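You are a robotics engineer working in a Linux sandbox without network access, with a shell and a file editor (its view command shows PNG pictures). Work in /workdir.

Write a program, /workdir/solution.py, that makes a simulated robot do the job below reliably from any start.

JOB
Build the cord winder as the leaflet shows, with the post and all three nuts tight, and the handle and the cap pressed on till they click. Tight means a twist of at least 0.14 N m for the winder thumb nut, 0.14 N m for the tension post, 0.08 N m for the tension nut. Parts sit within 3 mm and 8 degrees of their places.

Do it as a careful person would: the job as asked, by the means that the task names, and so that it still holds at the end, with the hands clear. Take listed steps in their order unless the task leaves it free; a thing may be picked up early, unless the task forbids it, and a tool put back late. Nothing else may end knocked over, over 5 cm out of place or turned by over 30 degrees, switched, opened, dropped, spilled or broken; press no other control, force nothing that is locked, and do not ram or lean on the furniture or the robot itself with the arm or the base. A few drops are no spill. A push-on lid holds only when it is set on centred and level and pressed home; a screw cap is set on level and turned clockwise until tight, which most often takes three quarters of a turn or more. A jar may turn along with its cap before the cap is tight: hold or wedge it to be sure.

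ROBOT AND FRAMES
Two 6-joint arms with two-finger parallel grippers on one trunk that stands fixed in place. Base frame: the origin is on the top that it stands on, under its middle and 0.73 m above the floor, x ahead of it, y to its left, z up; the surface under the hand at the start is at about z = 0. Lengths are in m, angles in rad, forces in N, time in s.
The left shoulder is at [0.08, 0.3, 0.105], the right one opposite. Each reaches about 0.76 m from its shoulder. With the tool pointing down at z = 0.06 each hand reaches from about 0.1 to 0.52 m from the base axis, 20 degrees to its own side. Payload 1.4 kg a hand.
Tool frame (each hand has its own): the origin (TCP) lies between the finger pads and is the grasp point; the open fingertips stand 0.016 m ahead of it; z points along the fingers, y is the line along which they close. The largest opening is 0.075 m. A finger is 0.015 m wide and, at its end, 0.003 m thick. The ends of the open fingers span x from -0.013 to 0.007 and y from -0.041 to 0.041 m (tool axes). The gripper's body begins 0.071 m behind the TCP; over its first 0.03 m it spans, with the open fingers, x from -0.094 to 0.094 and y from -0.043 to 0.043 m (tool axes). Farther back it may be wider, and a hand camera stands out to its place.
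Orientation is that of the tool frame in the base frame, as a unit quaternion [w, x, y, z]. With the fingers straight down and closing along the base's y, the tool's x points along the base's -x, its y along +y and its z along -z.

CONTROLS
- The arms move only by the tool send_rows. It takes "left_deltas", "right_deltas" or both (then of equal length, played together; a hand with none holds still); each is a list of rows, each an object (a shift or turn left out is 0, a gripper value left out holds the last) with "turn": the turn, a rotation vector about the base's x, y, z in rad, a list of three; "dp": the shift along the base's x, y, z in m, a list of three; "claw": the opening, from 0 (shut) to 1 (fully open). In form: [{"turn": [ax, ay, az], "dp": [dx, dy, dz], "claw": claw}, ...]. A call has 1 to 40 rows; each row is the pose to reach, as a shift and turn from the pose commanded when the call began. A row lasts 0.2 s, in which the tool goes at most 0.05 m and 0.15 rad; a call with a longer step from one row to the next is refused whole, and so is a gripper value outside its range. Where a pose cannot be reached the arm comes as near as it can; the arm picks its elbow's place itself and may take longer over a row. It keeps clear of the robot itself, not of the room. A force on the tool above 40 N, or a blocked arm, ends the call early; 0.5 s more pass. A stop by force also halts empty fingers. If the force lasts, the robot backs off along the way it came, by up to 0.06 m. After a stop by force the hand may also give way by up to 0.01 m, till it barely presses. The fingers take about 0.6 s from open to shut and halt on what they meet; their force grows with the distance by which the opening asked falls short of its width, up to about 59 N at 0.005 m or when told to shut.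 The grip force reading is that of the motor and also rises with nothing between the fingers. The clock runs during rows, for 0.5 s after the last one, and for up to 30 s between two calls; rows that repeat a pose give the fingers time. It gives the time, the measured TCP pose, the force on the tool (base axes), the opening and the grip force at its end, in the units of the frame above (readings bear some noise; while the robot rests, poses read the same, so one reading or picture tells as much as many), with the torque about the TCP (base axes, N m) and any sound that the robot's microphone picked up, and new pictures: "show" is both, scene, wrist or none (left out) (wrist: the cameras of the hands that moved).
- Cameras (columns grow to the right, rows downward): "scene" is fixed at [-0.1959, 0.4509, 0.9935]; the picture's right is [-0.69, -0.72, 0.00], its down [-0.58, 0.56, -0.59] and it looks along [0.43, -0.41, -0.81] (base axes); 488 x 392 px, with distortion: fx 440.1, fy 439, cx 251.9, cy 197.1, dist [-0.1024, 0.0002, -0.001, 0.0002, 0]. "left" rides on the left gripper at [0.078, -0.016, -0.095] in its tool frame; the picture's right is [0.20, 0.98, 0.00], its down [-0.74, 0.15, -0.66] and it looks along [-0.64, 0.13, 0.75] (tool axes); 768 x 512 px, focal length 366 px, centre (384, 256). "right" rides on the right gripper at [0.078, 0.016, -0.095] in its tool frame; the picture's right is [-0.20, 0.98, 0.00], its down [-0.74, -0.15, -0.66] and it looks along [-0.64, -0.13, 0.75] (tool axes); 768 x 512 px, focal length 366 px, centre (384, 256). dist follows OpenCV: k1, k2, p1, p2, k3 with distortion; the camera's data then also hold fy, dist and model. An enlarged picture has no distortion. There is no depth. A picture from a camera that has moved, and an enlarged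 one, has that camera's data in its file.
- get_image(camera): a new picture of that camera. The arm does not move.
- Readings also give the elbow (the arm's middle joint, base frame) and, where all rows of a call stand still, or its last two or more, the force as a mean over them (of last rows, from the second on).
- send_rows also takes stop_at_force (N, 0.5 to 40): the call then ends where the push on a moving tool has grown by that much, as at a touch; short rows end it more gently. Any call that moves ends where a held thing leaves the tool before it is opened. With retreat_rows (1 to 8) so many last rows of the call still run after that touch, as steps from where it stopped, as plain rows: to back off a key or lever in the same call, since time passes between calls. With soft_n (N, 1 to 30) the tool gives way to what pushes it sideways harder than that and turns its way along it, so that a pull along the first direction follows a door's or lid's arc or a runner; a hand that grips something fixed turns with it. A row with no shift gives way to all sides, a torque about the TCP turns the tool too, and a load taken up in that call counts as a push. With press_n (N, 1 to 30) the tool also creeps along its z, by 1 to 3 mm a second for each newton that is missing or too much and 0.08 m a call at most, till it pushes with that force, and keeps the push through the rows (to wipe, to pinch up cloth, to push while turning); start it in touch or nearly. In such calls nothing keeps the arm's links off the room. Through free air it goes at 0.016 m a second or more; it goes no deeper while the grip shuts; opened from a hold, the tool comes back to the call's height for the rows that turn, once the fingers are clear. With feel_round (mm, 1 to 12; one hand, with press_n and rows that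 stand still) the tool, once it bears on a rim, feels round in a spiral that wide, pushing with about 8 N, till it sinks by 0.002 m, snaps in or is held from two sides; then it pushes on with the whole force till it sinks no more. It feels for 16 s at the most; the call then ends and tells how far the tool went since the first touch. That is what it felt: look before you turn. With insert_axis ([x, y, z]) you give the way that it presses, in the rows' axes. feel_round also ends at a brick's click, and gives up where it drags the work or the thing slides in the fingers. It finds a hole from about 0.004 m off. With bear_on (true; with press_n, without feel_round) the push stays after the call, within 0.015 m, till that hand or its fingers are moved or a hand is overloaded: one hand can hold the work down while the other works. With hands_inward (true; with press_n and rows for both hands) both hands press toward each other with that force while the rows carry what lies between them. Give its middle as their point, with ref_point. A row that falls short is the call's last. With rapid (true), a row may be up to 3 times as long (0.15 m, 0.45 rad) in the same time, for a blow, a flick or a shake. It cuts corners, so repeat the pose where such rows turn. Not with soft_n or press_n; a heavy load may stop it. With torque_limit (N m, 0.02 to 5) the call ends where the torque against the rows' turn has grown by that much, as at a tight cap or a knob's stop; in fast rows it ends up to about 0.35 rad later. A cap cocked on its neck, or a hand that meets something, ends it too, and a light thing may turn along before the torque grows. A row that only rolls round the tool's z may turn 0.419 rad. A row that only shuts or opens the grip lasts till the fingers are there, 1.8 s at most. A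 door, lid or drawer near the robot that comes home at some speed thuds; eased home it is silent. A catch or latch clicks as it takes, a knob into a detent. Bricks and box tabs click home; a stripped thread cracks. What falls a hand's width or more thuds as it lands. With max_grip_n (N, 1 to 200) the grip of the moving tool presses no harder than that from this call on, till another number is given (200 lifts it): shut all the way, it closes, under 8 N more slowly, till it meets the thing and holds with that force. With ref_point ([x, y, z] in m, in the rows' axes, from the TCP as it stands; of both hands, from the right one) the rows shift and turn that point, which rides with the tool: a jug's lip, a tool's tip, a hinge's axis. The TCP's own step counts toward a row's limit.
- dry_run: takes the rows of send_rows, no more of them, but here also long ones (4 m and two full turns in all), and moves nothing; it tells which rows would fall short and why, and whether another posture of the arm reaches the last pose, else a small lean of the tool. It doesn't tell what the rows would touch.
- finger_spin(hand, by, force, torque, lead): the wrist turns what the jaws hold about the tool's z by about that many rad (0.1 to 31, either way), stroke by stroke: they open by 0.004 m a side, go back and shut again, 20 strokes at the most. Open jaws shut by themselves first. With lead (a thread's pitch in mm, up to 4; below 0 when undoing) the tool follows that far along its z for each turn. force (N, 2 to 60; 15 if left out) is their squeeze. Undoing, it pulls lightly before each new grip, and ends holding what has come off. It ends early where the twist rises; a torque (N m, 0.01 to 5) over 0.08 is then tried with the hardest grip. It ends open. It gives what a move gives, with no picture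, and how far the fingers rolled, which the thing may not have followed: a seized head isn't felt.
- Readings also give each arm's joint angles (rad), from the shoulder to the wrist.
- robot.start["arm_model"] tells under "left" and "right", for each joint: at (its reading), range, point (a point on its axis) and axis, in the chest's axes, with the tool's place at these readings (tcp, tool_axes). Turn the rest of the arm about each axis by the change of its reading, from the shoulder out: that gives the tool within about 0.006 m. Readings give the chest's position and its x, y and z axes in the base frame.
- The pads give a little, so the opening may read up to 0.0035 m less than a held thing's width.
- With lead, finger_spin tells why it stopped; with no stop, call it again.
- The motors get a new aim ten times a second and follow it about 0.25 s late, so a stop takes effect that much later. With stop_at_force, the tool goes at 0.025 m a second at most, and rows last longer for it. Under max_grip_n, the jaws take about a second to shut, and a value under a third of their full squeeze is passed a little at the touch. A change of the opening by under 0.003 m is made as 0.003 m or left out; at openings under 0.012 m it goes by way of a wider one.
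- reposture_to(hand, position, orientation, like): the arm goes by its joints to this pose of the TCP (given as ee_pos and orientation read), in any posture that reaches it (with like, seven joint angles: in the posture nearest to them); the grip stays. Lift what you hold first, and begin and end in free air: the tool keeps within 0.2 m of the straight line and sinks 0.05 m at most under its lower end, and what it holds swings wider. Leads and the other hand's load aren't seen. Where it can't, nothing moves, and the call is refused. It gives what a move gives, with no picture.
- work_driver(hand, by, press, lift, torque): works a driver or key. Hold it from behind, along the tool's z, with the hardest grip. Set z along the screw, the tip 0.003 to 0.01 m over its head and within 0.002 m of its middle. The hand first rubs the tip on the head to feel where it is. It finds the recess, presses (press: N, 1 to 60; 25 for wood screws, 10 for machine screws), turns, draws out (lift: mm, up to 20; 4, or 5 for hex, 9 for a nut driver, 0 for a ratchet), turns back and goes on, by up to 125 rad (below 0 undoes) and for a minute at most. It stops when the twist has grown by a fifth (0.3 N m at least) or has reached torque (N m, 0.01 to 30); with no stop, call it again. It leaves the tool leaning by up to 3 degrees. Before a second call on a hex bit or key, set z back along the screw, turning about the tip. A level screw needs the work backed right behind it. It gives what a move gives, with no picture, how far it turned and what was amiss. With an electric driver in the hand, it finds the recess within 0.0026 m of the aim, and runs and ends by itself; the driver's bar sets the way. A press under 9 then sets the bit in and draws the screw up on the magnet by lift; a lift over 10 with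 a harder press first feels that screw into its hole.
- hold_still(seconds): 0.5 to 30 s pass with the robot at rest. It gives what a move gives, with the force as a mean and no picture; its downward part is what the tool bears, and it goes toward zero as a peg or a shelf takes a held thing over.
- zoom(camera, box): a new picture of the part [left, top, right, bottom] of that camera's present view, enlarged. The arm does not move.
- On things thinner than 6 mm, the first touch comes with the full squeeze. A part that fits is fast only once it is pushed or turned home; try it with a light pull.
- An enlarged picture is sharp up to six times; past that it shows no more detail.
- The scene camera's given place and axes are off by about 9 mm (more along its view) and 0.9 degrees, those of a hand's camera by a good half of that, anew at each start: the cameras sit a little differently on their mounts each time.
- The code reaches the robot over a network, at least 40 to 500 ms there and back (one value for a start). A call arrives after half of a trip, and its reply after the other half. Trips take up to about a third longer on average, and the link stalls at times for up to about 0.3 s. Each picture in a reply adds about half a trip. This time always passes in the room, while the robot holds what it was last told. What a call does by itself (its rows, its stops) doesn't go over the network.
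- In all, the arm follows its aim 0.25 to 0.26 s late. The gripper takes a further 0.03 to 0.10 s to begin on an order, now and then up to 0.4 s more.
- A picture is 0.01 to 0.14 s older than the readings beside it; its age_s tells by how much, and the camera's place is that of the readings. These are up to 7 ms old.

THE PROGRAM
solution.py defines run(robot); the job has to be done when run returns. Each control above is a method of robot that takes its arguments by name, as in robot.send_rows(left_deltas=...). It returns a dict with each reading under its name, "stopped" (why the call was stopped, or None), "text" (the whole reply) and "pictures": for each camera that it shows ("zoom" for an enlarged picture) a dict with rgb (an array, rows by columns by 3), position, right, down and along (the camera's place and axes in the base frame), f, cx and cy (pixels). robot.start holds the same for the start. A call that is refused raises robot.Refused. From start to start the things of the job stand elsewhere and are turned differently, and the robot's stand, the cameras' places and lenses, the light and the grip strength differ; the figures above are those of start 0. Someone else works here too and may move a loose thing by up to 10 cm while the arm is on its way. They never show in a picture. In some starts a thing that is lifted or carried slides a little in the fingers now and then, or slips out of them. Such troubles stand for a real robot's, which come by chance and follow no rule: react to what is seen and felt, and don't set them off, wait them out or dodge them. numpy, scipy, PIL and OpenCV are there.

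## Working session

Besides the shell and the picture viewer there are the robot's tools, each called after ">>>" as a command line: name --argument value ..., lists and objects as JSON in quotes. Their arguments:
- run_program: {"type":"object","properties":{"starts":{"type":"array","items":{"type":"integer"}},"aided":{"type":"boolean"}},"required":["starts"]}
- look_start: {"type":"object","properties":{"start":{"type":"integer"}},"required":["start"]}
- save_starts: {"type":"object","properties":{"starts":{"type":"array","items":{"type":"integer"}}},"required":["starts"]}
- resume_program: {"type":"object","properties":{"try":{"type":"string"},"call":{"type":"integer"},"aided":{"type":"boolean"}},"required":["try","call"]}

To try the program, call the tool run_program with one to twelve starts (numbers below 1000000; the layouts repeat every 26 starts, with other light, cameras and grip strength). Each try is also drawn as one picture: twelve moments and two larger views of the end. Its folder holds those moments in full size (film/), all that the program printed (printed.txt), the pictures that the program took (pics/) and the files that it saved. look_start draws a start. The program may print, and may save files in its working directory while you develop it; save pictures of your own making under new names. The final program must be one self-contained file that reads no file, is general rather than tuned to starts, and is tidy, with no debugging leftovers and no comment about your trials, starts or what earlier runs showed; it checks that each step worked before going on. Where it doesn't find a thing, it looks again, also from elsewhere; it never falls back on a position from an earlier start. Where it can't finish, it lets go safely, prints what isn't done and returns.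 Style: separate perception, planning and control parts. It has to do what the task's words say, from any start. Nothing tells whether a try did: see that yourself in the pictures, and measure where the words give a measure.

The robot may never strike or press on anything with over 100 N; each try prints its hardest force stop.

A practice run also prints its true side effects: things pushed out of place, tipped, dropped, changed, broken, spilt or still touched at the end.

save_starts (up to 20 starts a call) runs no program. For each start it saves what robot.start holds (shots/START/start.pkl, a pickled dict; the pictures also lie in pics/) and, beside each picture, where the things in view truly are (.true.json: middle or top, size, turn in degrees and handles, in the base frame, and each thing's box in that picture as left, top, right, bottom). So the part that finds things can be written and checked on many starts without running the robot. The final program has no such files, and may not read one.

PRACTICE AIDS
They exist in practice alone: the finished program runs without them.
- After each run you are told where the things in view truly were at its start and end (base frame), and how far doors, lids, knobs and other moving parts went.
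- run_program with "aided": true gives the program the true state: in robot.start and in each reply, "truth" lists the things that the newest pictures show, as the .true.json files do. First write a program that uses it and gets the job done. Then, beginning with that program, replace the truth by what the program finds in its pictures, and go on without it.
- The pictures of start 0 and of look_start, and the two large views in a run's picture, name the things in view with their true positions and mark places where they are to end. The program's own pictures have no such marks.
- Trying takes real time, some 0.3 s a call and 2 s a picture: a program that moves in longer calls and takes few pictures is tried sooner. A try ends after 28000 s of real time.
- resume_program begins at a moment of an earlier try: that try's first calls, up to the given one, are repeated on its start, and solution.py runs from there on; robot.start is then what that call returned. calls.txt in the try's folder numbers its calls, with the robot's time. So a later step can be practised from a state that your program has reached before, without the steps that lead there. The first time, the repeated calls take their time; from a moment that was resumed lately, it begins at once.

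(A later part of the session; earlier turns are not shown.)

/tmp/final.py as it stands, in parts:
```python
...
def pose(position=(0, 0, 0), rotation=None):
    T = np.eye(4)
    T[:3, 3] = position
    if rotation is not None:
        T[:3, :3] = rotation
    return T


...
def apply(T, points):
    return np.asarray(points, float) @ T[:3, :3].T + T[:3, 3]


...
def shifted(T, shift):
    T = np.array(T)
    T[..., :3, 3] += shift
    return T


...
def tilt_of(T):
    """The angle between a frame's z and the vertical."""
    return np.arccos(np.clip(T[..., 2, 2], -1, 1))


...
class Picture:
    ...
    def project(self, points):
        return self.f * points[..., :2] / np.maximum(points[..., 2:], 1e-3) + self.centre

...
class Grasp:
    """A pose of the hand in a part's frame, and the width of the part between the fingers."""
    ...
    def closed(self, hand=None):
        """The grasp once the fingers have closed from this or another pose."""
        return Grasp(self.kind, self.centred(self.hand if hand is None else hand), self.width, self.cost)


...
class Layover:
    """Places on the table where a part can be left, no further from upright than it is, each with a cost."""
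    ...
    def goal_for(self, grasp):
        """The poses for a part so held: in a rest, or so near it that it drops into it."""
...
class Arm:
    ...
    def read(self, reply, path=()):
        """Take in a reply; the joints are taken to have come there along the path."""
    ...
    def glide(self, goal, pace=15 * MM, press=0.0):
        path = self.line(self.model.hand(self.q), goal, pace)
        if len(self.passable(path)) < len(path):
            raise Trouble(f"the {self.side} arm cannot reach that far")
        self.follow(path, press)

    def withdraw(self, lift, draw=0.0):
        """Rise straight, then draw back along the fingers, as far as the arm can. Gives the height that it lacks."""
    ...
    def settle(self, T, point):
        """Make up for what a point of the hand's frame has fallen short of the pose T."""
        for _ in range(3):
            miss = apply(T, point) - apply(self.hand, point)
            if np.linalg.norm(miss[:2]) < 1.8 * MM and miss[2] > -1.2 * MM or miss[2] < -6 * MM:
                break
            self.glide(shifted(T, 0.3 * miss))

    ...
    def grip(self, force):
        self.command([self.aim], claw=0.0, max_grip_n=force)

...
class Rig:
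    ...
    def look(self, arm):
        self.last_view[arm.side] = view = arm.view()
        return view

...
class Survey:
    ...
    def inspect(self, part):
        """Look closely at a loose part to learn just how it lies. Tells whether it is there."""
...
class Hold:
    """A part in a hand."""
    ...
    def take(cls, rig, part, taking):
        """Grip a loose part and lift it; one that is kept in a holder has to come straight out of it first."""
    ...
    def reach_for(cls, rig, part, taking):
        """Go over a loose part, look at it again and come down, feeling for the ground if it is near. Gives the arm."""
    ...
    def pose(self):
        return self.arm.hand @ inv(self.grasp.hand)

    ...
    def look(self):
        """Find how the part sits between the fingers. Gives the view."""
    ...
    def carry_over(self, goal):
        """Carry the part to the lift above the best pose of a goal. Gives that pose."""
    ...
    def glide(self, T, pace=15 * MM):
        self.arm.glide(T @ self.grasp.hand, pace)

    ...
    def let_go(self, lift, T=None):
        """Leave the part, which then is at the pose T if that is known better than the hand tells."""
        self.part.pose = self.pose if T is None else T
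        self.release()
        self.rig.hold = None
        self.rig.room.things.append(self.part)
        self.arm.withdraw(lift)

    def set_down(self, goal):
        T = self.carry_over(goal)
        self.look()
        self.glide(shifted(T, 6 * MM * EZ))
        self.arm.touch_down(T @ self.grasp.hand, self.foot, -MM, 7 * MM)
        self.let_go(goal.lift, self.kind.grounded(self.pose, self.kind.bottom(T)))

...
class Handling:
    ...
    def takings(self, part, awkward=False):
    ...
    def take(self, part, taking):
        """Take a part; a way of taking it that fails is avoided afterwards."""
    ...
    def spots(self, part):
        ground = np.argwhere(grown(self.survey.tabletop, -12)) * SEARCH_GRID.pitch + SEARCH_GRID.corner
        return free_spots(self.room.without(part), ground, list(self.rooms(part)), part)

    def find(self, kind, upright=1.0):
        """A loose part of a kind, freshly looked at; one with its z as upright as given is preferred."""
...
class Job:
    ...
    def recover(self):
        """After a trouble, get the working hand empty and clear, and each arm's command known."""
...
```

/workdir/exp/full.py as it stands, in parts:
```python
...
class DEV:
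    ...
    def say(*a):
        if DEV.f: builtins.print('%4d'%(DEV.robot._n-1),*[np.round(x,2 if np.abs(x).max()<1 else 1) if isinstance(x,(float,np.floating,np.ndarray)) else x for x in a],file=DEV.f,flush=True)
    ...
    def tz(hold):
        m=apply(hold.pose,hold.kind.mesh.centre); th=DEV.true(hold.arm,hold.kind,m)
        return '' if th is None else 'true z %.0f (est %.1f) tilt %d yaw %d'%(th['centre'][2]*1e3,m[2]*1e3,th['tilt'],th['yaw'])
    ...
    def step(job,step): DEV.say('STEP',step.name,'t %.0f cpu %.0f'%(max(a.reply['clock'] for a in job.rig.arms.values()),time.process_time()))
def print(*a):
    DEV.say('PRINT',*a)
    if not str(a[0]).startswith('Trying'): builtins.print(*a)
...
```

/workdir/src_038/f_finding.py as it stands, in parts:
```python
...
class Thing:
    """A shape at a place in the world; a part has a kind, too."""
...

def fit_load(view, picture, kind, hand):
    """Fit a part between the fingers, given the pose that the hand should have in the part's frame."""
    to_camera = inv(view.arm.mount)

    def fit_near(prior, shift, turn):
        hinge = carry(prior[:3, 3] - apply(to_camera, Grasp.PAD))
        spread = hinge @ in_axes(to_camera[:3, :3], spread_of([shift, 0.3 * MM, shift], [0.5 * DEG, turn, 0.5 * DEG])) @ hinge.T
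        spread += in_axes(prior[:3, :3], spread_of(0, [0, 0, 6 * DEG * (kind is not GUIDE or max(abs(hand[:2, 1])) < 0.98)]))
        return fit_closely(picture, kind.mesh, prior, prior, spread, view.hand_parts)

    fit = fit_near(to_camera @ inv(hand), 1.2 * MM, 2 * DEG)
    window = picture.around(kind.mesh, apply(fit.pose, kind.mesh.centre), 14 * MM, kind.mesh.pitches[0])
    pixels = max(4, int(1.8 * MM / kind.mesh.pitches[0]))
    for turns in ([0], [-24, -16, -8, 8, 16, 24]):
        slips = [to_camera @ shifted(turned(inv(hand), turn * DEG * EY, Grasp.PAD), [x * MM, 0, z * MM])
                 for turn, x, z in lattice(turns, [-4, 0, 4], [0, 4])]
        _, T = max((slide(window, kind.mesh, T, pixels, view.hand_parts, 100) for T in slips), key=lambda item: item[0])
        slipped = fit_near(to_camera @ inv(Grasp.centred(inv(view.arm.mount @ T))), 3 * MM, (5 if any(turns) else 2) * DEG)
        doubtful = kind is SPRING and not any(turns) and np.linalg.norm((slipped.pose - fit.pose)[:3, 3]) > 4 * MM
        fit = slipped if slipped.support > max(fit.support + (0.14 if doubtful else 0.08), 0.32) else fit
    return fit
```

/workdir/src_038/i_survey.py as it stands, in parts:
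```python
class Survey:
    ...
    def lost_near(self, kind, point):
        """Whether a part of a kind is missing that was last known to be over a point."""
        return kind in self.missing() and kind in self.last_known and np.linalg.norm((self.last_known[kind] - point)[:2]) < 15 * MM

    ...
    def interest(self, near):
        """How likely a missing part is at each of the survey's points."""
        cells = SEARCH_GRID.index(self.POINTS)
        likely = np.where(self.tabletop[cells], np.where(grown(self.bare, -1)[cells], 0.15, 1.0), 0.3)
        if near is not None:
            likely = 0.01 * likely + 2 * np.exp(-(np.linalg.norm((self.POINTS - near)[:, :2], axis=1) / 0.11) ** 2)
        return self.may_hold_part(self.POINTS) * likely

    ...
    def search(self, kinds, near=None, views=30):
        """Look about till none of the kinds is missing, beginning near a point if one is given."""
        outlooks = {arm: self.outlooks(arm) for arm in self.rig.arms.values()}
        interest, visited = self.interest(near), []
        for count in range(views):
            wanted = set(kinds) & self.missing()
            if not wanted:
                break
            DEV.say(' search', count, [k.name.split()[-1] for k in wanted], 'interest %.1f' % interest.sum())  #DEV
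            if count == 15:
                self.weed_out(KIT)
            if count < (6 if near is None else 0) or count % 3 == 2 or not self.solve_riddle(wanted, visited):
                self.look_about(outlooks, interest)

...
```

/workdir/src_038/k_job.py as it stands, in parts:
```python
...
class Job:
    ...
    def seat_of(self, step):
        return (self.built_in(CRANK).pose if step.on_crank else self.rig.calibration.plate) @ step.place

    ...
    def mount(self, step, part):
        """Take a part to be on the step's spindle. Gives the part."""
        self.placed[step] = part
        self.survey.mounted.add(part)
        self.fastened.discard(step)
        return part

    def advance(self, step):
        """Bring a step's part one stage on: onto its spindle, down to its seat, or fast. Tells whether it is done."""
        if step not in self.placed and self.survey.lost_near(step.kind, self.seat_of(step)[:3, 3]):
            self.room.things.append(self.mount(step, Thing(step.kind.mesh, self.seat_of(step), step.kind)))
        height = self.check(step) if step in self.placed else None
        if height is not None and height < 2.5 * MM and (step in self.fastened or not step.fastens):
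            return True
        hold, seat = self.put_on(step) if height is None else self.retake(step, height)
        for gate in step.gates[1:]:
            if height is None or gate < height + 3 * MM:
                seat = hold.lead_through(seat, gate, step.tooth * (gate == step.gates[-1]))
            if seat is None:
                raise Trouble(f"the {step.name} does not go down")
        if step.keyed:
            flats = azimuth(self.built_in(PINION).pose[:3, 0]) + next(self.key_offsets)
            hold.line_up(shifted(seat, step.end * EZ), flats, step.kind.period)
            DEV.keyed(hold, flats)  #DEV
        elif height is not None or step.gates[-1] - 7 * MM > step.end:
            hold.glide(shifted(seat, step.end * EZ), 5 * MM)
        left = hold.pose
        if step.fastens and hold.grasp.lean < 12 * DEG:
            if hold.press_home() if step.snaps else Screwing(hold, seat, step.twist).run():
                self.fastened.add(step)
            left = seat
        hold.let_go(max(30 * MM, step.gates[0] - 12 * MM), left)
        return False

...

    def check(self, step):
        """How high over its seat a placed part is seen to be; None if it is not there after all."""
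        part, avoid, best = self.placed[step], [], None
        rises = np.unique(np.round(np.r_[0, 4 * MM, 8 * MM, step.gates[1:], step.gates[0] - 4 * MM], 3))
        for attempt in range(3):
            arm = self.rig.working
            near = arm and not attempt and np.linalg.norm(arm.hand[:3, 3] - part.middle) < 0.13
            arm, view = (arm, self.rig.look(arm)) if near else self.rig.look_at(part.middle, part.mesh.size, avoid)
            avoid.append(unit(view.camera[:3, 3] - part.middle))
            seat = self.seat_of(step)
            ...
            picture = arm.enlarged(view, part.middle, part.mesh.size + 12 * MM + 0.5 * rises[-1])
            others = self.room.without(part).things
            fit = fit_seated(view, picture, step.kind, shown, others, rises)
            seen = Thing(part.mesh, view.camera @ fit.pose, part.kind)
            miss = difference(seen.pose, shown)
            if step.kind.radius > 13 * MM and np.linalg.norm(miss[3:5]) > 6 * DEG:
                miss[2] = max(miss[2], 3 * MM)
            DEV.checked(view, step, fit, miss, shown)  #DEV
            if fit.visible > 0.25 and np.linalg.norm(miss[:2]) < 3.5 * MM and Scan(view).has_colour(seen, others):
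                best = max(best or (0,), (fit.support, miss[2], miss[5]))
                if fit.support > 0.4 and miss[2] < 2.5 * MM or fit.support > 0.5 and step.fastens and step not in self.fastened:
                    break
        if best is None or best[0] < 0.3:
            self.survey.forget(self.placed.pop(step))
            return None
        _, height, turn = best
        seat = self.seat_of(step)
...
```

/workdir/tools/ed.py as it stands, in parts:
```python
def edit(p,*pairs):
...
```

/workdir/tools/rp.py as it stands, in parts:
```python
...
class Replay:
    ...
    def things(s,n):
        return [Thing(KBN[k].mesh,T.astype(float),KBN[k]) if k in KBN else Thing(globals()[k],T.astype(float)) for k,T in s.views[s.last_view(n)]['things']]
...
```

View /tmp/sh.png

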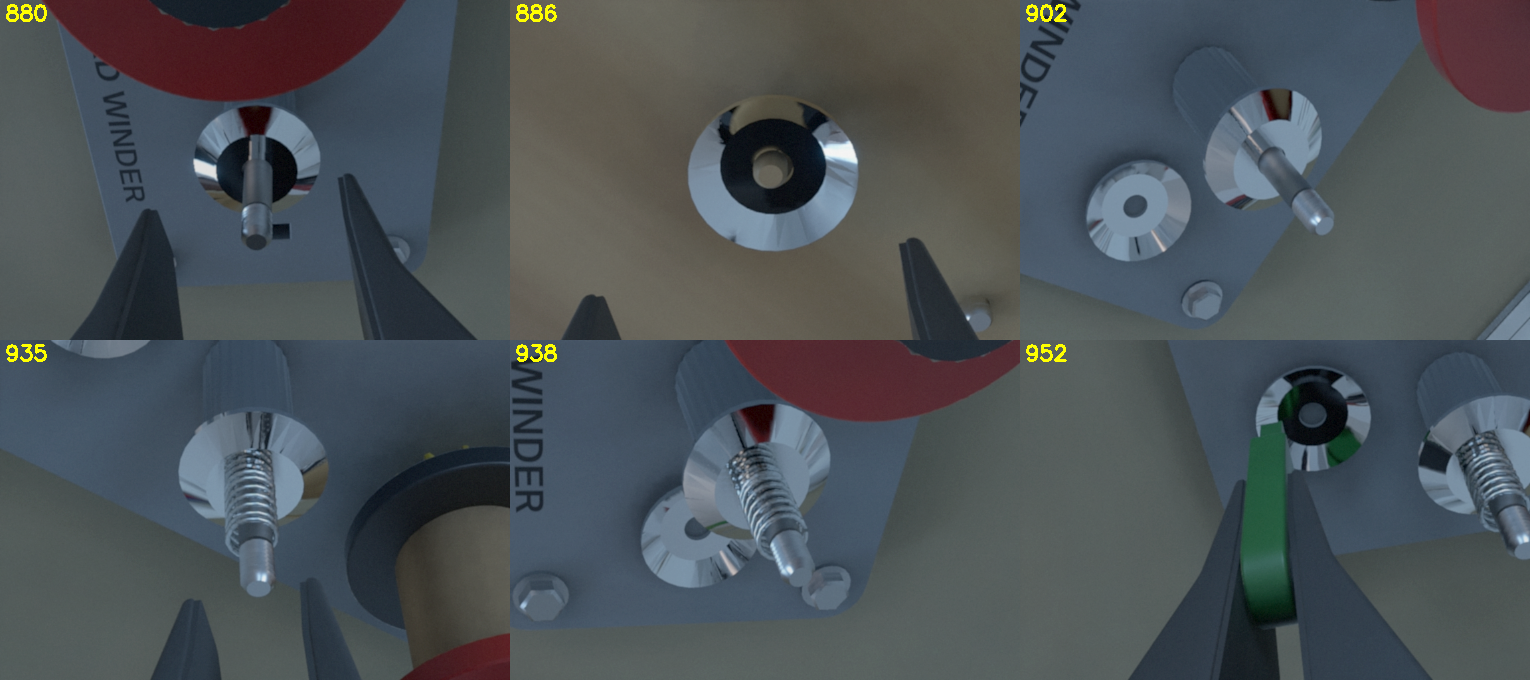

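```bash
cd /workdir; cat > /tmp/e.py <<'E'
exec(open('/workdir/tools/ed.py').read())
edit('f_finding.py',
('''def fit_load(view, picture, kind, hand):''','''def glitter(picture, mesh, T):
    """How much fine contrast a picture has within the outline of a mesh."""
    lightness = cv2.GaussianBlur(np.log(picture.rgb.sum(-1, dtype=np.float32) + 30), (0, 0), 1.5)
    inside = np.zeros(lightness.shape, np.uint8)
    cv2.fillConvexPoly(inside, cv2.convexHull(picture.project(apply(T, mesh.vertices)).astype(np.int32)), 1)
    return np.sum(inside * np.hypot(cv2.Sobel(lightness, -1, 1, 0), cv2.Sobel(lightness, -1, 0, 1)))


def fit_load(view, picture, kind, hand):'''),
('''        doubtful = kind is SPRING and not any(turns) and np.linalg.norm((slipped.pose - fit.pose)[:3, 3]) > 4 * MM
        fit = slipped if slipped.support > max(fit.support + (0.14 if doubtful else 0.08), 0.32) else fit
''','''        partial = kind is SPRING and glitter(picture, kind.mesh, slipped.pose) < 0.94 * glitter(picture, kind.mesh, fit.pose)
        fit = slipped if slipped.support > max(fit.support + 0.08, 0.32) and not partial else fit
'''))
edit('i_survey.py',
('''        interest, visited = self.interest(near), []
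''','''        interest, visited = self.interest(near), []
        self.just_gone -= set(kinds)
'''))
edit('k_job.py',
('''        if step not in self.placed and self.survey.lost_near(step.kind, self.seat_of(step)[:3, 3]):
            self.room.things.append(self.mount(step, Thing(step.kind.mesh, self.seat_of(step), step.kind)))
        height = self.check(step) if step in self.placed else None
''','''        height = self.check(step) if step in self.placed else self.check_for_lost(step)
'''),
('''    def check(self, step):
''','''    def check_for_lost(self, step):
        """How high over its seat a part is that was lost there; one that is found nowhere may be caught on the tip."""
        seat, sought = self.seat_of(step), step.kind not in self.survey.just_gone
        if not self.survey.lost_near(step.kind, seat[:3, 3]):
            return None
        self.room.things.append(self.mount(step, Thing(step.kind.mesh, seat, step.kind)))
        height = self.check(step)
        if height is None and sought and step.kind.tips:
            height = step.gates[0] - 4 * MM
            self.room.things.append(self.mount(step, Thing(step.kind.mesh, shifted(seat, height * EZ), step.kind)))
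        return height

    def check(self, step):
'''),
('''            if fit.visible > 0.25 and np.linalg.norm(miss[:2]) < 3.5 * MM and Scan''','''            if fit.visible > 0.25 and max(np.linalg.norm(miss[:2]), -miss[2]) < 3.5 * MM and Scan'''))
E
python /tmp/e.py; ls exp tools; sed -n 33,80p exp/full.py; sed -n '/^class Taking/,/^def shove_along/p' src/g_planning.py
```

```text
exp:
common.py
drag.py
dry.py
dry2.py
dry3.py
e2.py
e3.py
e4.py
e5.py
e6.py
e7.py
e8.py
e9.py
full.py
probe.py
raw.py
survey_only.py

tools:
L.sh
__pycache__
an2.py
an5.py
bench.py
board0.py
build.py
calib0.py
calls.py
chk4.py
crops.py
data.py
dev.py
drift.py
ed.py
fake.py
fingers0.py
fingers1.py
fingers2.py
fric.py
fstat.py
gates.py
ghosts.py
hdr.py
helix0.py
helix1.py
keys.py
kin0.py
mont.py
moved.py
oor.py
ov.py
parts0.py
parts1.py
pfit.py
pics.py
plate0.py
plate1.py
plot.py
resid.py
rp.py
s0.py
s1.py
s2.py
s3.py
s4.py
s5.py
s6.py
screw.py
seen.py
self0.py
self1.py
self2.py
self3.py
self4.py
shapes.py
sheets.py
stiff.py
surv.py
sync.py
t1.py
t10.py
t11.py
t12.py
t13.py
t14.py
t15.py
t16.py
t17.py
t18.py
t19.py
t2.py
t20.py
t21.py
t22.py
t23.py
t3.py
t30.py
t31.py
t32.py
t4.py
t5.py
t6.py
t7.py
t8.py
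t9.py
top.py
track.py
useexp.sh
views0.py
viz.py
wrapper.py
real_run=run
def run(robot):
    np.set_printoptions(suppress=True,linewidth=200); DEV.robot=dev.Recorder(robot); DEV.f=open('log.txt','w')
    try: real_run(DEV.robot)
    except Exception: DEV.say('CRASH',traceback.format_exc()); traceback.print_exc(limit=-2)
    import resource; builtins.print('cpu %.0f mem %d'%(time.process_time(),resource.getrusage(0).ru_maxrss//1024))
class Taking:
    """A grasp that an arm can come down on, with the gap to which it opens and the force with which it presses down."""

    LIFT, DRAW = 15 * MM, 23 * MM

    def __init__(self, arm, grasp, gap, cost, press=0.0):
        self.arm, self.grasp, self.gap, self.cost, self.press = arm, grasp, gap, cost, press


def takings_of(arm, room, part, grasps, leeway=0.0):
    """The grasps that the arm can make even if it is off to any side by a leeway, the cheapest first."""
    found, others = [], room.without(part)
    for span in {grasp.span for grasp in grasps}:
        waiting = [grasp for grasp in grasps if grasp.span == span]
        for extra, spare in enumerate(Grasp.ROOM_TO_TAKE):
            if not waiting:
                break
            gap = min(span + spare, FULL_OPENING)
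            hands = part.pose @ np.array([grasp.hand for grasp in waiting])
            body = Body(arm, others, gap)
            costs = body.approach_cost(hands, Taking.LIFT, Taking.DRAW)
            for i in np.flatnonzero(costs < np.inf):
                squeezed = hand_spheres(waiting[i].width - 4 * MM)
                if (part.mesh.distance(apply(waiting[i].hand, hand_spheres(gap)[:, :3])).min() < 1.5 * MM
                        or others.clearance(placed_spheres(hands[i], squeezed)) < -MM
                        or leeway and others.gap_when_off(hands[i], hand_spheres(gap), leeway) < 0
                        or leeway and not body.reaches_beyond(hands[i], leeway)):
                    costs[i] = np.inf
                else:
                    costs[i] -= 2.5 * min(others.gap_when_off(backed_off(hands[i], 2 * MM), squeezed, 3 * MM), 0) / MM
            found += [Taking(arm, g, gap, g.cost + cost + 1.5 * extra) for g, cost in zip(waiting, costs) if cost < np.inf]
            waiting = [g for g, cost in zip(waiting, costs) if cost > 2]
    return sorted(found, key=lambda taking: taking.cost)


def shove_along(arm, room, part, ground, way, on_top, leeway):
```

```bash
cd /workdir; sed -n '/^class Goal/,/^def screwing_arcs/p' src/g_planning.py; grep -n "LEANS =" src/*.py; grep -h "left the tool\|slipped out" runs/03[3-8]*/log.txt | wc -l; python - <<'E'
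exec(open('/workdir/tools/rp.py').read())
for k in set(KIT): print(k.name,[round(tilt_of(r)/DEG) for r in k.rests])
E
```

```text
class Goal:
    """Poses in which a part may be left, each with a cost, and the lift from which it has to come down on them."""

    def __init__(self, poses, costs, lift):
        self.poses, self.costs, self.lift = poses, np.broadcast_to(costs, len(poses)), lift

    def best(self, arm, room, grasp, needed=0.0):
        """The cost and the pose of the best way to leave a part so held, with a gap that is needed to other things."""
        hands = self.poses @ grasp.hand
        leans = np.pi - tilt_of(hands)
        costs = np.where(leans < 65 * DEG, self.costs + 2 * (leans / (50 * DEG)) ** 2, np.inf)
        body, least, best = Body(arm, room, grasp.width + Grasp.ROOM_TO_LEAVE), np.inf, None
        for batch in np.array_split(np.argsort(costs), len(costs) // 60 + 1):
            batch = batch[costs[batch] < least]
            if len(batch):
                totals = costs[batch] + body.approach_cost(hands[batch], self.lift, needed=needed)
                if totals.min() < least:
                    least, best = totals.min(), self.poses[batch[totals.argmin()]]
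        return least, best


def strains_at(arms, spots):
    """How hard it is for each of the arms to work at each of the spots."""
    return np.array([((np.linalg.norm((spots - arm.kinematics.origin)[:, :2], axis=1) - 0.31) / 0.14) ** 4 for arm in arms])


def ways_to_ease(room, arms, part):
    """The level shifts by which a part is free to slide to a roomier or nearer place, the best first."""
    ways = np.array([[0, 0, 0], *(length * MM * heading(angle) for angle in full_circle(24) for length in (25, 45, 65, 85))])
    poses = np.array([[shifted(part.pose, share * way) for share in np.linspace(0, 1, 12)] for way in ways])
    gaps = room.gaps_of(placed_spheres(poses, part.kind.skin))
    rolling = (1 - np.abs(unit(ways) @ part.pose[:3, 2])) * (abs(part.pose[2, 2]) < 0.5)
    around = room.gaps(part.middle + ways, 0.0, 70 * MM)
    costs = strains_at(arms, part.middle + ways).min(0) + 10 * (1 - around / (70 * MM)) ** 2
    good = (gaps.min(1) > min(gaps[0, 0], 2 * MM) - 1.5 * MM) & (costs < costs[0] - 0.5)
    return ways[good][np.argsort((costs + 2 * rolling)[good])]


def free_spots(room, ground, arms, part, count=8):
    """Roomy places within the outline of ground points that one of the arms reaches with ease, and their costs."""
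    faces = ConvexHull(ground[:, :2]).equations
    spots = lattice(np.arange(0.1, 0.62, 0.02), np.arange(-0.56, 0.57, 0.02), [8 * MM])
    spots = spots[(spots[:, :2] @ faces[:, :2].T + faces[:, 2]).max(1) < 0]
    gaps = room.gaps(spots, part.kind.radius, 70 * MM)
    costs = np.where(gaps > 14 * MM, (1 - gaps / (70 * MM)) ** 2 * 6, np.inf) + np.linalg.norm(spots - part.middle, axis=1)
    strains = strains_at(arms, spots)
    costs, chosen = costs + np.min(strains, 0), []
    ranks = costs + 2.0 * (np.max(strains, 0) > 1.5)
    while len(chosen) < count and ranks.min() < 14:
        chosen.append((spots[ranks.argmin()] * [1, 1, 0], costs[ranks.argmin()]))
        distances = np.linalg.norm(spots - spots[ranks.argmin()], axis=1)
        ranks = np.where(distances < 0.05, np.inf, ranks + 1.5 * (distances < 0.15))
    return chosen


class Layover:
    """Places on the table where a part can be left, no further from upright than it is, each with a cost."""

    TURNS, LIFT = hinged(twist(EZ), full_circle(12)), 35 * MM

    def __init__(self, part, spots, shaky=False):
        self.kind = kind = part.kind
        most = max(tilt_of(part.pose), min(tilt_of(rest) for rest in kind.rests if not self.is_shaky(rest))) + 25 * DEG
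        self.rests = [self.settled(kind, rest) for rest in kind.rests if tilt_of(rest) < most and (shaky or not self.is_shaky(rest))]
        self.places = np.array([shifted(self.TURNS, spot) for spot, _ in spots]).reshape(-1, 4, 4)
        self.costs = [np.repeat([cost + 12 * self.is_shaky(rest) for _, cost in spots], len(self.TURNS)) for rest in self.rests]

    def is_shaky(self, rest):
        return not self.kind.stands and abs(rest[2, 2]) > 0.9

    @staticmethod
    def settled(kind, T):
        """The pose on the table with its middle over the origin and the axis of a round part leaning toward x."""
        if not kind.sides:
            T = turned(T, -azimuth(T[:3, 2]) * EZ)
        return kind.grounded(shifted(T, -apply(T, kind.mesh.centre)), 0.0)

    def look_ahead(self, rooms, goal_for):
        """Add to each place what it costs to take the part on from there; rooms holds the room of each arm."""
        for rest, costs in zip(self.rests, self.costs):
            grasps = {grasp.key: grasp for grasp in grasps_of(Thing(self.kind.mesh, rest, self.kind))}.values()
            grasps = [g for g in grasps if Room().clearance(placed_spheres(rest @ g.hand, hand_spheres(g.width))) > MM]
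            onward = np.full(len(costs), np.inf)
            for arm, room in rooms.items():
                ways = [(g.cost + goal_for(g).best(arm, room, g)[0], g) for g in grasps]
                for cost, g in sorted((way for way in ways if way[0] < np.inf), key=lambda way: way[0])[:10]:
                    body = Body(arm, room, min(g.width + Grasp.ROOM_TO_TAKE[0], FULL_OPENING))
                    onward = np.minimum(onward, cost + body.approach_cost(self.places @ rest @ g.hand, Taking.LIFT, Taking.DRAW, MM))
            onward = onward.reshape(-1, len(self.TURNS))
            if abs(rest[2, 2]) > 0.98 and not self.kind.sides:
                onward[:] = onward.min(1, keepdims=True)
            costs += (onward + sum(np.isinf(np.roll(onward, step, 1)) for step in (1, -1))).ravel()
        return self

    def goal_for(self, grasp):
        """The poses for a part so held: in a rest, or so near it that it drops into it."""
        kind, closing, poses, totals = self.kind, grasp.hand[:3, 1], [np.eye(4)[None]], [[np.inf]]
        for rest, costs in zip(self.rests, self.costs):
            tilts = [tilt_of(rest), np.pi - tilt_of(rest)][:1 + kind.reversible]
            downs = [-rest[2, :3]] if kind.sides else [rot(unit(closing * [1, 1, 0]) * sign * tilt) @ -EZ for tilt in tilts
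                                                       for sign in ((1, -1) if np.sin(tilt) > 0.1 else (1,))]
            for down in downs:
                lean = angle_between(down, grasp.hand[:3, 2])
                slacks = (0, 4, -4, 8, -8) if lean > 35 * DEG and not self.is_shaky(rest) else (0,)
                for slack in slacks if abs(down @ closing) < 0.2 and lean < 60 * DEG else ():
                    T = pose(rotation=rot(swing_between(rot(closing * slack * DEG) @ down, -EZ)))
                    if angle_between(T[:3, :3] @ grasp.hand[:3, 2], -EZ) < min(lean + 1e-3, 54 * DEG):
                        poses.append(self.places @ self.settled(kind, T))
                        totals.append(costs + (slack / 5) ** 2)
        return Goal(np.concatenate(poses), np.concatenate(totals), self.LIFT)


def plan_transfer(rooms, takings, goal_for):
    """The cheapest of the takings, counting the way to leave the part; goal_for gives the Goal for a grasp."""
    best, least, known = None, np.inf, {}
    for taking in takings:
        if taking.cost >= least:
            break
        held = taking.grasp.closed()
        key = taking.arm.side, held.key
        if key not in known:
            known[key] = goal_for(held).best(taking.arm, rooms[taking.arm], held)[0]
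        if taking.cost + known[key] < least:
            best, least = taking, taking.cost + known[key]
    return least, best


def plan_fetching(rooms, part, takings, goal_for, spots):
    """The first move toward a goal: a taking, and the layover on the table that it leads to, if one is needed."""
    plans, layover = [], None
    for moves in range(1, 5):
        cost, taking = plan_transfer(rooms, takings, goal_for)
        plans.append((cost + 2 * moves, taking, layover))
        if min(plan[0] for plan in plans) < 7 + 6 * moves or not takings or not spots or moves == 4:
            break
        layover = Layover(part, spots, shaky=True).look_ahead(rooms, goal_for)
        goal_for = layover.goal_for
    DEV.cost = min(plan[0] for plan in plans)  #DEV
    return min(plans, key=lambda plan: plan[0])[1:]


def random_postures(arm, count=28000):
    """Joint angles with the hand well over the table and its camera looking down."""
    low, high = [-2.0, -0.7, -0.85, -1.7, -0.9, -1.95], [2.0, 1.15, 0.8, -0.08, 0.9, 1.95]
    q = np.random.default_rng(1).uniform(low, high, (count, 6))
    hands = np.concatenate([arm.hand(batch) for batch in np.array_split(q, 20)])
    return q[(hands[:, 2, 3] > 0.09) & (hands[:, 2, 3] < 0.42) & ((hands @ arm.mount)[:, 2, 2] < -0.45)]


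def sharpness(view, q, points):
    """For each posture and point, the pixels to a millimetre of table; zero where the camera would not see it."""
    cameras = view.arm.camera(q)
    seen = apply_each(inv(cameras), points)
    pixels = view.picture.project(seen)
    u, v = np.clip(pixels, 0, view.picture.bounds[1]).astype(int).transpose(2, 0, 1)
    clear = view.picture.contains(pixels, 20) & (seen[..., 2] > 0.05) & ~view.hand_mask(view.picture, 16)[v, u]
    distances = np.linalg.norm(seen, axis=-1)
    steepness = (cameras[:, None, 2, 3] - points[:, 2]) / distances
    return clear * (steepness > 0.45) * view.picture.f * MM / distances * np.sqrt(np.abs(steepness))


def viewing_postures(body, start, point, radius, avoid=(), axis=None):
    """Joint angles that give a near, slanting and unhindered view of a point, the best first.

    avoid: directions not to look from. axis: a level direction along which to look, if it can be done."""
    arm = body.arm
    lean, side, roll, distances = lattice([-0.5, -0.25, 0, 0.25, 0.5, 0.8], [-0.6, -0.3, 0, 0.3, 0.6], np.linspace(-1.9, 1.9, 9),
                                          [0.19, 0.23, 0.28, 0.35]).T
    hands = upright(*point, azimuth(point - arm.kinematics.origin)) @ hinged(twist(EY), -lean) @ hinged(twist(EX), side)
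    hands = hands @ hinged(twist(EZ), roll) @ pose(rotation=Kinematics.TOOL[:3, :3])
    targets = apply(arm.mount, CLEAR_SIGHT * distances[:, None])
    hands[:, :3, 3] -= np.einsum("nij,nj->ni", hands[:, :3, :3], targets)
    q = arm.solve(hands)
    able = body.reaches(q) & (hands[:, 2, 3] > 0.08)
    q, distances, directions = q[able], distances[able], unit((hands[able] @ arm.mount)[:, :3, 3] - point)
    costs = (np.arccos(directions[:, 2]) / (38 * DEG) - 1) ** 2 * 3 + 8 * np.abs(distances - 4.2 * radius)
    costs += np.linalg.norm((q - start) * Body.LEVERS, axis=1)
    for direction in avoid:
        costs += 4 * np.maximum(directions @ direction - 0.5, 0)
    if axis is not None:
        costs += 8 * np.maximum(0.55 - np.abs(directions @ axis), 0)
    lines = point + directions[:, None] * np.linspace(radius + 12 * MM, 0.17, 12)[:, None]
    gaps = body.room.gaps(lines.reshape(-1, 3), 0.0, Room.HORIZON).reshape(-1, 12).min(1)
    return q[np.argsort(costs + 3 * np.maximum(1 - gaps / min(radius, 15 * MM), 0))]


def screwing_arcs(body, hand, axis, needed):
src/g_planning.py:7:LEANS = np.array([0, 8, 16, 24, 30, 33, 36, 40, 45, 50, 56, -8, -16, -24, -32, -37, -41, -45, -50, -54, -58]) * DEG
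37
idler cap [0, 180, 90]
tension disc [0, 180]
crank wheel [0, 131, 131, 153, 153, 158, 131, 131, 131, 76, 76]
top flange [0, 180, 90]
tension post [0, 90, 180]
tension nut [0, 180, 90, 48]
cord guide [0, 90, 90, 90, 90]
crank handle [0, 90, 180]
idler gear [0, 180, 90]
tension spring [0, 90]
thumb nut [0, 180, 45, 90]
drive flange [0, 180, 90]
reel pinion [0, 99, 180]
reel core [0, 90]
```

```bash
cd /workdir; sed -n '/    def glide/,$p' src/h_control.py
```

```text
    def glide(self, goal, pace=15 * MM, press=0.0):
        path = self.line(self.model.hand(self.q), goal, pace)
        if len(self.passable(path)) < len(path):
            raise Trouble(f"the {self.side} arm cannot reach that far")
        self.follow(path, press)

    def withdraw(self, lift, draw=0.0):
        """Rise straight, then draw back along the fingers, as far as the arm can. Gives the height that it lacks."""
        top = backed_off(self.hand, lift)
        legs = [self.line(self.model.hand(self.q), top, 10 * MM), self.line(top, backed_off(top, 0, draw), 15 * MM)]
        path = self.passable(np.vstack(legs[:1 + (draw > 0)]))
        if not len(path):
            return 0.0
        self.follow(path)
        return self.model.hand(path[-1])[2, 3] - self.hand[2, 3]

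    def touch_down(self, T, point, expected, most):
        """Sink slowly from the pose T till a point of the hand's frame is held up. Gives how far it got, or None."""
        for depth in np.arange(expected + 5 * MM, most + 5 * MM, 3 * MM):
            self.glide(shifted(T, -depth * EZ), 2.5 * MM)
            sunk = (apply(T, point) - apply(self.hand, point))[2]
            if sunk < depth - 3.8 * MM:
                return sunk
        return None

    def settle(self, T, point):
        """Make up for what a point of the hand's frame has fallen short of the pose T."""
        for _ in range(3):
            miss = apply(T, point) - apply(self.hand, point)
            if np.linalg.norm(miss[:2]) < 1.8 * MM and miss[2] > -1.2 * MM or miss[2] < -6 * MM:
                break
            self.glide(shifted(T, 0.3 * miss))

    def wound(self, q, point, wrench):
        """By how much the joints' commands must lead for the hand to exert a force at a point, and a moment."""
        return self.model.sensitivity(q, self.lag, point)[:, :6].T @ wrench / self.STIFFNESS

    def exert(self, point, force=(0, 0, 0), moment=(0, 0, 0)):
        lead = self.wound(self.q, point, np.r_[force, moment])
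        self.command([self.q + lead + np.clip(lead, -self.drag(self.q), self.drag(self.q))] * 2)

    def relax(self):
        self.way = np.zeros(6)
        self.command([self.q])

    def circle(self, hand, axis, start, end, press=0.0):
        """Turn the hand's pose about a vertical axis from one angle to another."""
        turns = start + (end - start) * eased(abs(end - start) / 0.135)
        self.follow(self.model.solve(hinged(twist(EZ, axis), turns) @ hand), press)

    def trim(self, point, target, tolerance, tries=6):
        """Bring a point of the hand's frame over a target, moving only the wrist, whose steps are the finest."""
        for _ in range(tries):
            now = apply(self.hand, point)
            if np.linalg.norm((target - now)[:2]) < tolerance:
                break
            step = np.zeros(6)
            step[3:5] = np.linalg.solve(self.model.sensitivity(self.q, self.lag, now)[:2, 3:5], (target - now)[:2])
            step[np.abs(step) < 0.45 * tolerance / Body.LEVERS] = 0
            self.way = np.sign(step)
            self.command([self.q + step + self.way * (self.drag(self.q) + TrueArm.PLAY * (self.way * self.lag + 1))])

    def set_gap(self, gap):
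        self.command([self.aim], claw=gap, max_grip_n=200)

    def grip(self, force):
        self.command([self.aim], claw=0.0, max_grip_n=force)

    def view(self):
        reply = self.robot.get_image(camera=self.side)
        return View(self.model, self.q, self.lag, self.gap, Picture(reply["pictures"][self.side]))

    def enlarged(self, view, point, radius):
        """An enlarged picture of what lies within a radius of a point."""
        seen = apply(inv(view.camera), point)
        size = np.array([view.picture.width, view.picture.height])
        half = np.clip(view.picture.f * radius / max(seen[2], 0.03), 43, 255) * np.array([1.5, 1])
        middle = np.clip(view.picture.project(seen), half, size - half)
        reply = self.robot.zoom(camera=self.side, box=np.r_[middle - half, middle + half].astype(int).tolist())
        return Picture(reply["pictures"]["zoom"])


def eased(rows):
    """The shares of a way at the ends of about so many rows, beginning and ending slowly."""
    count = int(np.ceil(rows + 2.2)) if rows > 0.8 else 1 + int(rows > 0.3)
    paces = np.minimum(np.minimum(np.arange(1, count + 1) * 0.45, np.arange(count, 0, -1) ** 1.5 * 0.17), 1)
    return np.cumsum(paces) / paces.sum()
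```

```bash
cd /workdir; cat tools/useexp.sh; head -10 exp/full.py | cut -c1-200; cat exp/survey_only.py | head -20; python - <<'E'
import os,re,collections
c=collections.Counter(); N=0
for run in sorted(os.listdir('/workdir/runs')):
    p='/workdir/runs/'+run+'/log.txt'
    if not run[:3].isdigit() or int(run[:3])<22 or not os.path.exists(p): continue
    N+=1
    for l in open(p):
        if ' STEP ' in l: step=l.split('STEP')[1].split(' t ')[0]
        if 'PRINT' in l and ('left the tool' in l or 'slipped out' in l):
            c[step]+=1
            if 'disc' in step: print(run,l.split()[0],step)
print(N,c)
E
```

```text
#!/bin/bash
cat > /workdir/solution.py <<F
import sys; sys.path.insert(0,'/workdir/tools')
import dev; dev.one_thread(); dev.load_src(globals())
F
cat "$@" >> /workdir/solution.py
# development wrapper: logs to log.txt, prints little
import os,time,traceback,builtins,pickle
KN={'crank wheel':CRANK,'idler gear':IDLER,'reel pinion':PINION,'drive flange':DRIVE_FLANGE,'reel core':CORE,'top flange':TOP_FLANGE,'tension disc':DISC,'tension spring':SPRING,'cord guide':GUIDE,'win
MESHES={n:m for n,m in globals().items() if isinstance(m,Mesh)}
def freeze(things): return [(t.kind.name if t.kind else next(n for n,m in MESHES.items() if m is t.mesh),np.float32(t.pose)) for t in things]
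class DEV:
    U6=np.array([1e3]*3+[1/DEG]*3); robot=None; f=None; job=None; pics=0
    def say(*a):
        if DEV.f: builtins.print('%4d'%(DEV.robot._n-1),*[np.round(x,2 if np.abs(x).max()<1 else 1) if isinstance(x,(float,np.floating,np.ndarray)) else x for x in a],file=DEV.f,flush=True)
    def view(rig,v): v.n=DEV.robot._n-1; DEV.robot.note('view',side=v.side,q=v.q,lag=v.lag,gap=v.gap,mount=v.arm.mount,errors=v.arm.errors.copy(),things=freeze(rig.room.things),plate=rig.calibration.p
def _build(self):
    DEV.step(self,STEPS[0]); self.rig.look(self.rig.working or self.rig.arms['right'])
Job.build=_build
038_start254 892  upper tension disc
116 Counter({' reel pinion': 9, ' idler gear': 8, ' tension post': 5, ' crank wheel': 5, ' tension spring': 3, ' tension nut': 2, ' drive flange': 2, ' crank handle': 2, ' cord guide': 1, ' idler cap': 1, ' upper tension disc': 1})
```

```bash
cd /workdir; cat > exp/disc.py <<'E'
def _build(self):
    H,rig=self.handling,self.rig
    P=lambda *a:(DEV.say(*a),builtins.print(DEV.robot._n,*a))
    part=H.find(DISC,1.0)
    hold=H.take(part,H.takings(part)[0])
    hold.set_down(Layover(part,H.spots(part)).goal_for(hold.grasp))
    for lean,press in [(0,0),(0,3),(0,6),(45,3),(-45,3),(30,3),(-54,3)]:
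        try:
            self.recover()
            if not self.survey.inspect(part): P('gone'); return
            want=lambda t:abs(np.degrees(np.arcsin(np.clip((part.pose@t.grasp.hand)[2,0],-1,1)))-lean)+0.2*t.cost
            taking=min(H.takings(part),key=want)
            arm=Hold.reach_for(rig,part,taking); g=taking.grasp
            arm.settle(part.pose@g.hand,Grasp.PAD)
            arm.glide(shifted(part.pose@g.hand,-2.5*MM*EZ),press=press)
            tips=apply(arm.hand,np.vstack([FINGER_TIP+s*14*MM*EY for s in(1,-1)]))[:,2]-part.pose[2,3]
            arm.grip(22)
            P('lean',lean,round(g.lean/DEG),'press',press,'gap %.1f'%(arm.gap*1e3),np.round(tips*1e3,1),arm.force)
            hold=Hold(rig,arm,part,g.closed(inv(part.pose)@arm.hand))
            arm.withdraw(20*MM); hold.look()
            P('   ',DEV.tz(hold),'gap %.1f'%(arm.gap*1e3),'est tilt %.0f'%(tilt_of(hold.pose)/DEG))
            hold.glide(shifted(hold.origin,2*MM*EZ),5*MM); hold.let_go(30*MM,hold.origin)
        except Trouble as t:
            P('trouble',t); rig.troubled=True
            if rig.hold: rig.room.things.append(part); rig.hold=None
Job.build=_build
E
tools/useexp.sh exp/full.py exp/disc.py; python -c "exec(open('/workdir/solution.py').read())"
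```

```text
(no output)
```

>>> run_program --starts '[254]' --aided true

```text
start 254: the program ran to its end; ended at 306 s after 120 calls; force stops 0; side effects: cw disc0 is still touched; picture: runs/039_start254/film.png
truly, at the start (base frame, m): crank wheel middle [0.372, 0.167, 0.031], turned -137.0 degrees; idler gear middle [0.185, -0.26, 0.01], turned 12.0 degrees; reel pinion middle [0.158, 0.192, 0.035], turned 54.0 degrees; drive flange middle [0.25, -0.103, 0.006], turned 143.0 degrees; reel core middle [0.179, -0.104, 0.022], turned -54.0 degrees; top flange middle [0.422, -0.312, 0.006], turned -82.0 degrees; cord guide middle [0.307, -0.539, 0.041], turned -66.0 degrees; winder thumb nut middle [0.206, -0.44, 0.019], turned -150.0 degrees; idler cap middle [0.218, 0.119, 0.006], turned 172.0 degrees; crank handle middle [0.424, -0.101, 0.009], turned -175.0 degrees; winder thumb nut middle [0.456, -0.239, 0.007], turned 4.0 degrees; tension post middle [0.361, -0.539, 0.013], turned 28.0 degrees; tension nut middle [0.402, -0.57, 0.007], turned -138.0 degrees; cord winder leaflet middle [0.61, -0.099, 0.133], turned -90.0 degrees; winder parts board middle [0.208, -0.502, 0.013], turned -66.0 degrees; cord cone middle [0.65, -0.48, 0.083], turned -90.0 degrees
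truly, at the end (base frame, m): crank wheel middle [0.372, 0.167, 0.031], turned -137.0 degrees; idler gear middle [0.185, -0.26, 0.01], turned 12.0 degrees; drive flange middle [0.25, -0.103, 0.006], turned 143.0 degrees; reel core middle [0.179, -0.104, 0.022], turned -54.0 degrees; top flange middle [0.422, -0.312, 0.006], turned -82.0 degrees; tension disc middle [0.149, -0.469, 0.068], turned -66.0 degrees; tension disc middle [0.176, -0.53, 0.023], turned -66.0 degrees; tension spring middle [0.244, -0.597, 0.007], turned -99.0 degrees; cord guide middle [0.307, -0.539, 0.041], turned -66.0 degrees; winder thumb nut middle [0.206, -0.44, 0.019], turned -150.0 degrees; crank handle middle [0.424, -0.101, 0.009], turned -175.0 degrees; winder thumb nut middle [0.456, -0.239, 0.007], turned 4.0 degrees; tension post middle [0.361, -0.539, 0.013], turned 28.0 degrees; tension nut middle [0.402, -0.57, 0.007], turned -138.0 degrees; winder parts board middle [0.208, -0.502, 0.013], turned -66.0 degrees
Traceback (most recent call last):
  File "/workdir/src/j_skills.py", line 142, in set_down
    T = self.carry_over(goal)
  File "/workdir/src/j_skills.py", line 122, in carry_over
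    raise Trouble(f"the {self.kind.name} cannot be left as it is held")
<run_path>.Trouble: the tension disc cannot be left as it is held
cpu 35 mem 224
```

```bash
cd /workdir; python - <<'E'
s=open('exp/disc.py').read()
s=s.replace("    hold.set_down(Layover(part,H.spots(part)).goal_for(hold.grasp))\n","    goal=Layover(part,H.spots(part)).goal_for(hold.grasp); goal.poses=shifted(goal.poses,7*MM*EZ); T=hold.carry_over(goal); hold.glide(T); hold.let_go(30*MM,shifted(T,-7*MM*EZ))\n")
open('exp/disc.py','w').write(s)
E
tools/useexp.sh exp/full.py exp/disc.py; python -c "exec(open('/workdir/solution.py').read())"
```

```text
(no output)
```

>>> run_program --starts '[254]' --aided true

```text
start 254: the program ran to its end; ended at 537 s after 264 calls; force stops 0; side effects: none; picture: runs/040_start254/film.png
truly, at the start (base frame, m): crank wheel middle [0.372, 0.167, 0.031], turned -137.0 degrees; idler gear middle [0.185, -0.26, 0.01], turned 12.0 degrees; reel pinion middle [0.158, 0.192, 0.035], turned 54.0 degrees; drive flange middle [0.25, -0.103, 0.006], turned 143.0 degrees; reel core middle [0.179, -0.104, 0.022], turned -54.0 degrees; top flange middle [0.422, -0.312, 0.006], turned -82.0 degrees; cord guide middle [0.307, -0.539, 0.041], turned -66.0 degrees; winder thumb nut middle [0.206, -0.44, 0.019], turned -150.0 degrees; idler cap middle [0.218, 0.119, 0.006], turned 172.0 degrees; crank handle middle [0.424, -0.101, 0.009], turned -175.0 degrees; winder thumb nut middle [0.456, -0.239, 0.007], turned 4.0 degrees; tension post middle [0.361, -0.539, 0.013], turned 28.0 degrees; tension nut middle [0.402, -0.57, 0.007], turned -138.0 degrees; cord winder leaflet middle [0.61, -0.099, 0.133], turned -90.0 degrees; winder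 parts board middle [0.208, -0.502, 0.013], turned -66.0 degrees; cord cone middle [0.65, -0.48, 0.083], turned -90.0 degrees
truly, at the end (base frame, m): 
141 lean 0 0 press 0 gap 26.7 [0.2 0.1 0.1 0. ] [1.1 0.  2.4]
144     true z 20 (est 20.6) tilt 180 yaw 174 gap 26.7 est tilt 0
161 lean 0 0 press 3 gap 26.7 [-0.  -0.1 -0.1 -0.1] [0.1 1.  5.5]
164     true z 18 (est 19.7) tilt 179 yaw 174 gap 26.7 est tilt 0
180 lean 0 0 press 6 gap 26.7 [-0.6 -0.6 -0.6 -0.6] [ 2.  -0.4  9.4]
183     true z 17 (est 18.0) tilt 179 yaw 172 gap 26.7 est tilt 1
200 lean 45 30 press 3 gap 26.4 [ 5.8 -0.2  5.9 -0.2] [ 0.2 -0.1  4.3]
203     true z 19 (est 20.8) tilt 180 yaw 168 gap 26.4 est tilt 0
219 lean -45 45 press 3 gap 26.7 [-0.4  8.2 -0.4  8.2] [0.1 0.8 5.9]
222     true z 18 (est 19.0) tilt 180 yaw -179 gap 26.0 est tilt 0
238 lean 30 30 press 3 gap 27.0 [ 5.8 -0.2  5.9 -0.2] [-1.6 -0.4  3.2]
241     true z 18 (est 20.4) tilt 180 yaw -178 gap 27.0 est tilt 0
257 lean -54 45 press 3 gap 26.0 [-0.4  8.2 -0.5  8.2] [-0.3 -0.2  4.7]
260     true z 18 (est 18.6) tilt 179 yaw -177 gap 26.0 est tilt 1
Not done: reel pinion, idler gear, crank wheel, crank handle, idler cap, thumb nut on the crank wheel, drive flange, reel core, top flange, thumb nut on the reel, tension post, lower tension disc, upper tension disc, tension spring, cord guide, tension nut
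cpu 43 mem 226
```

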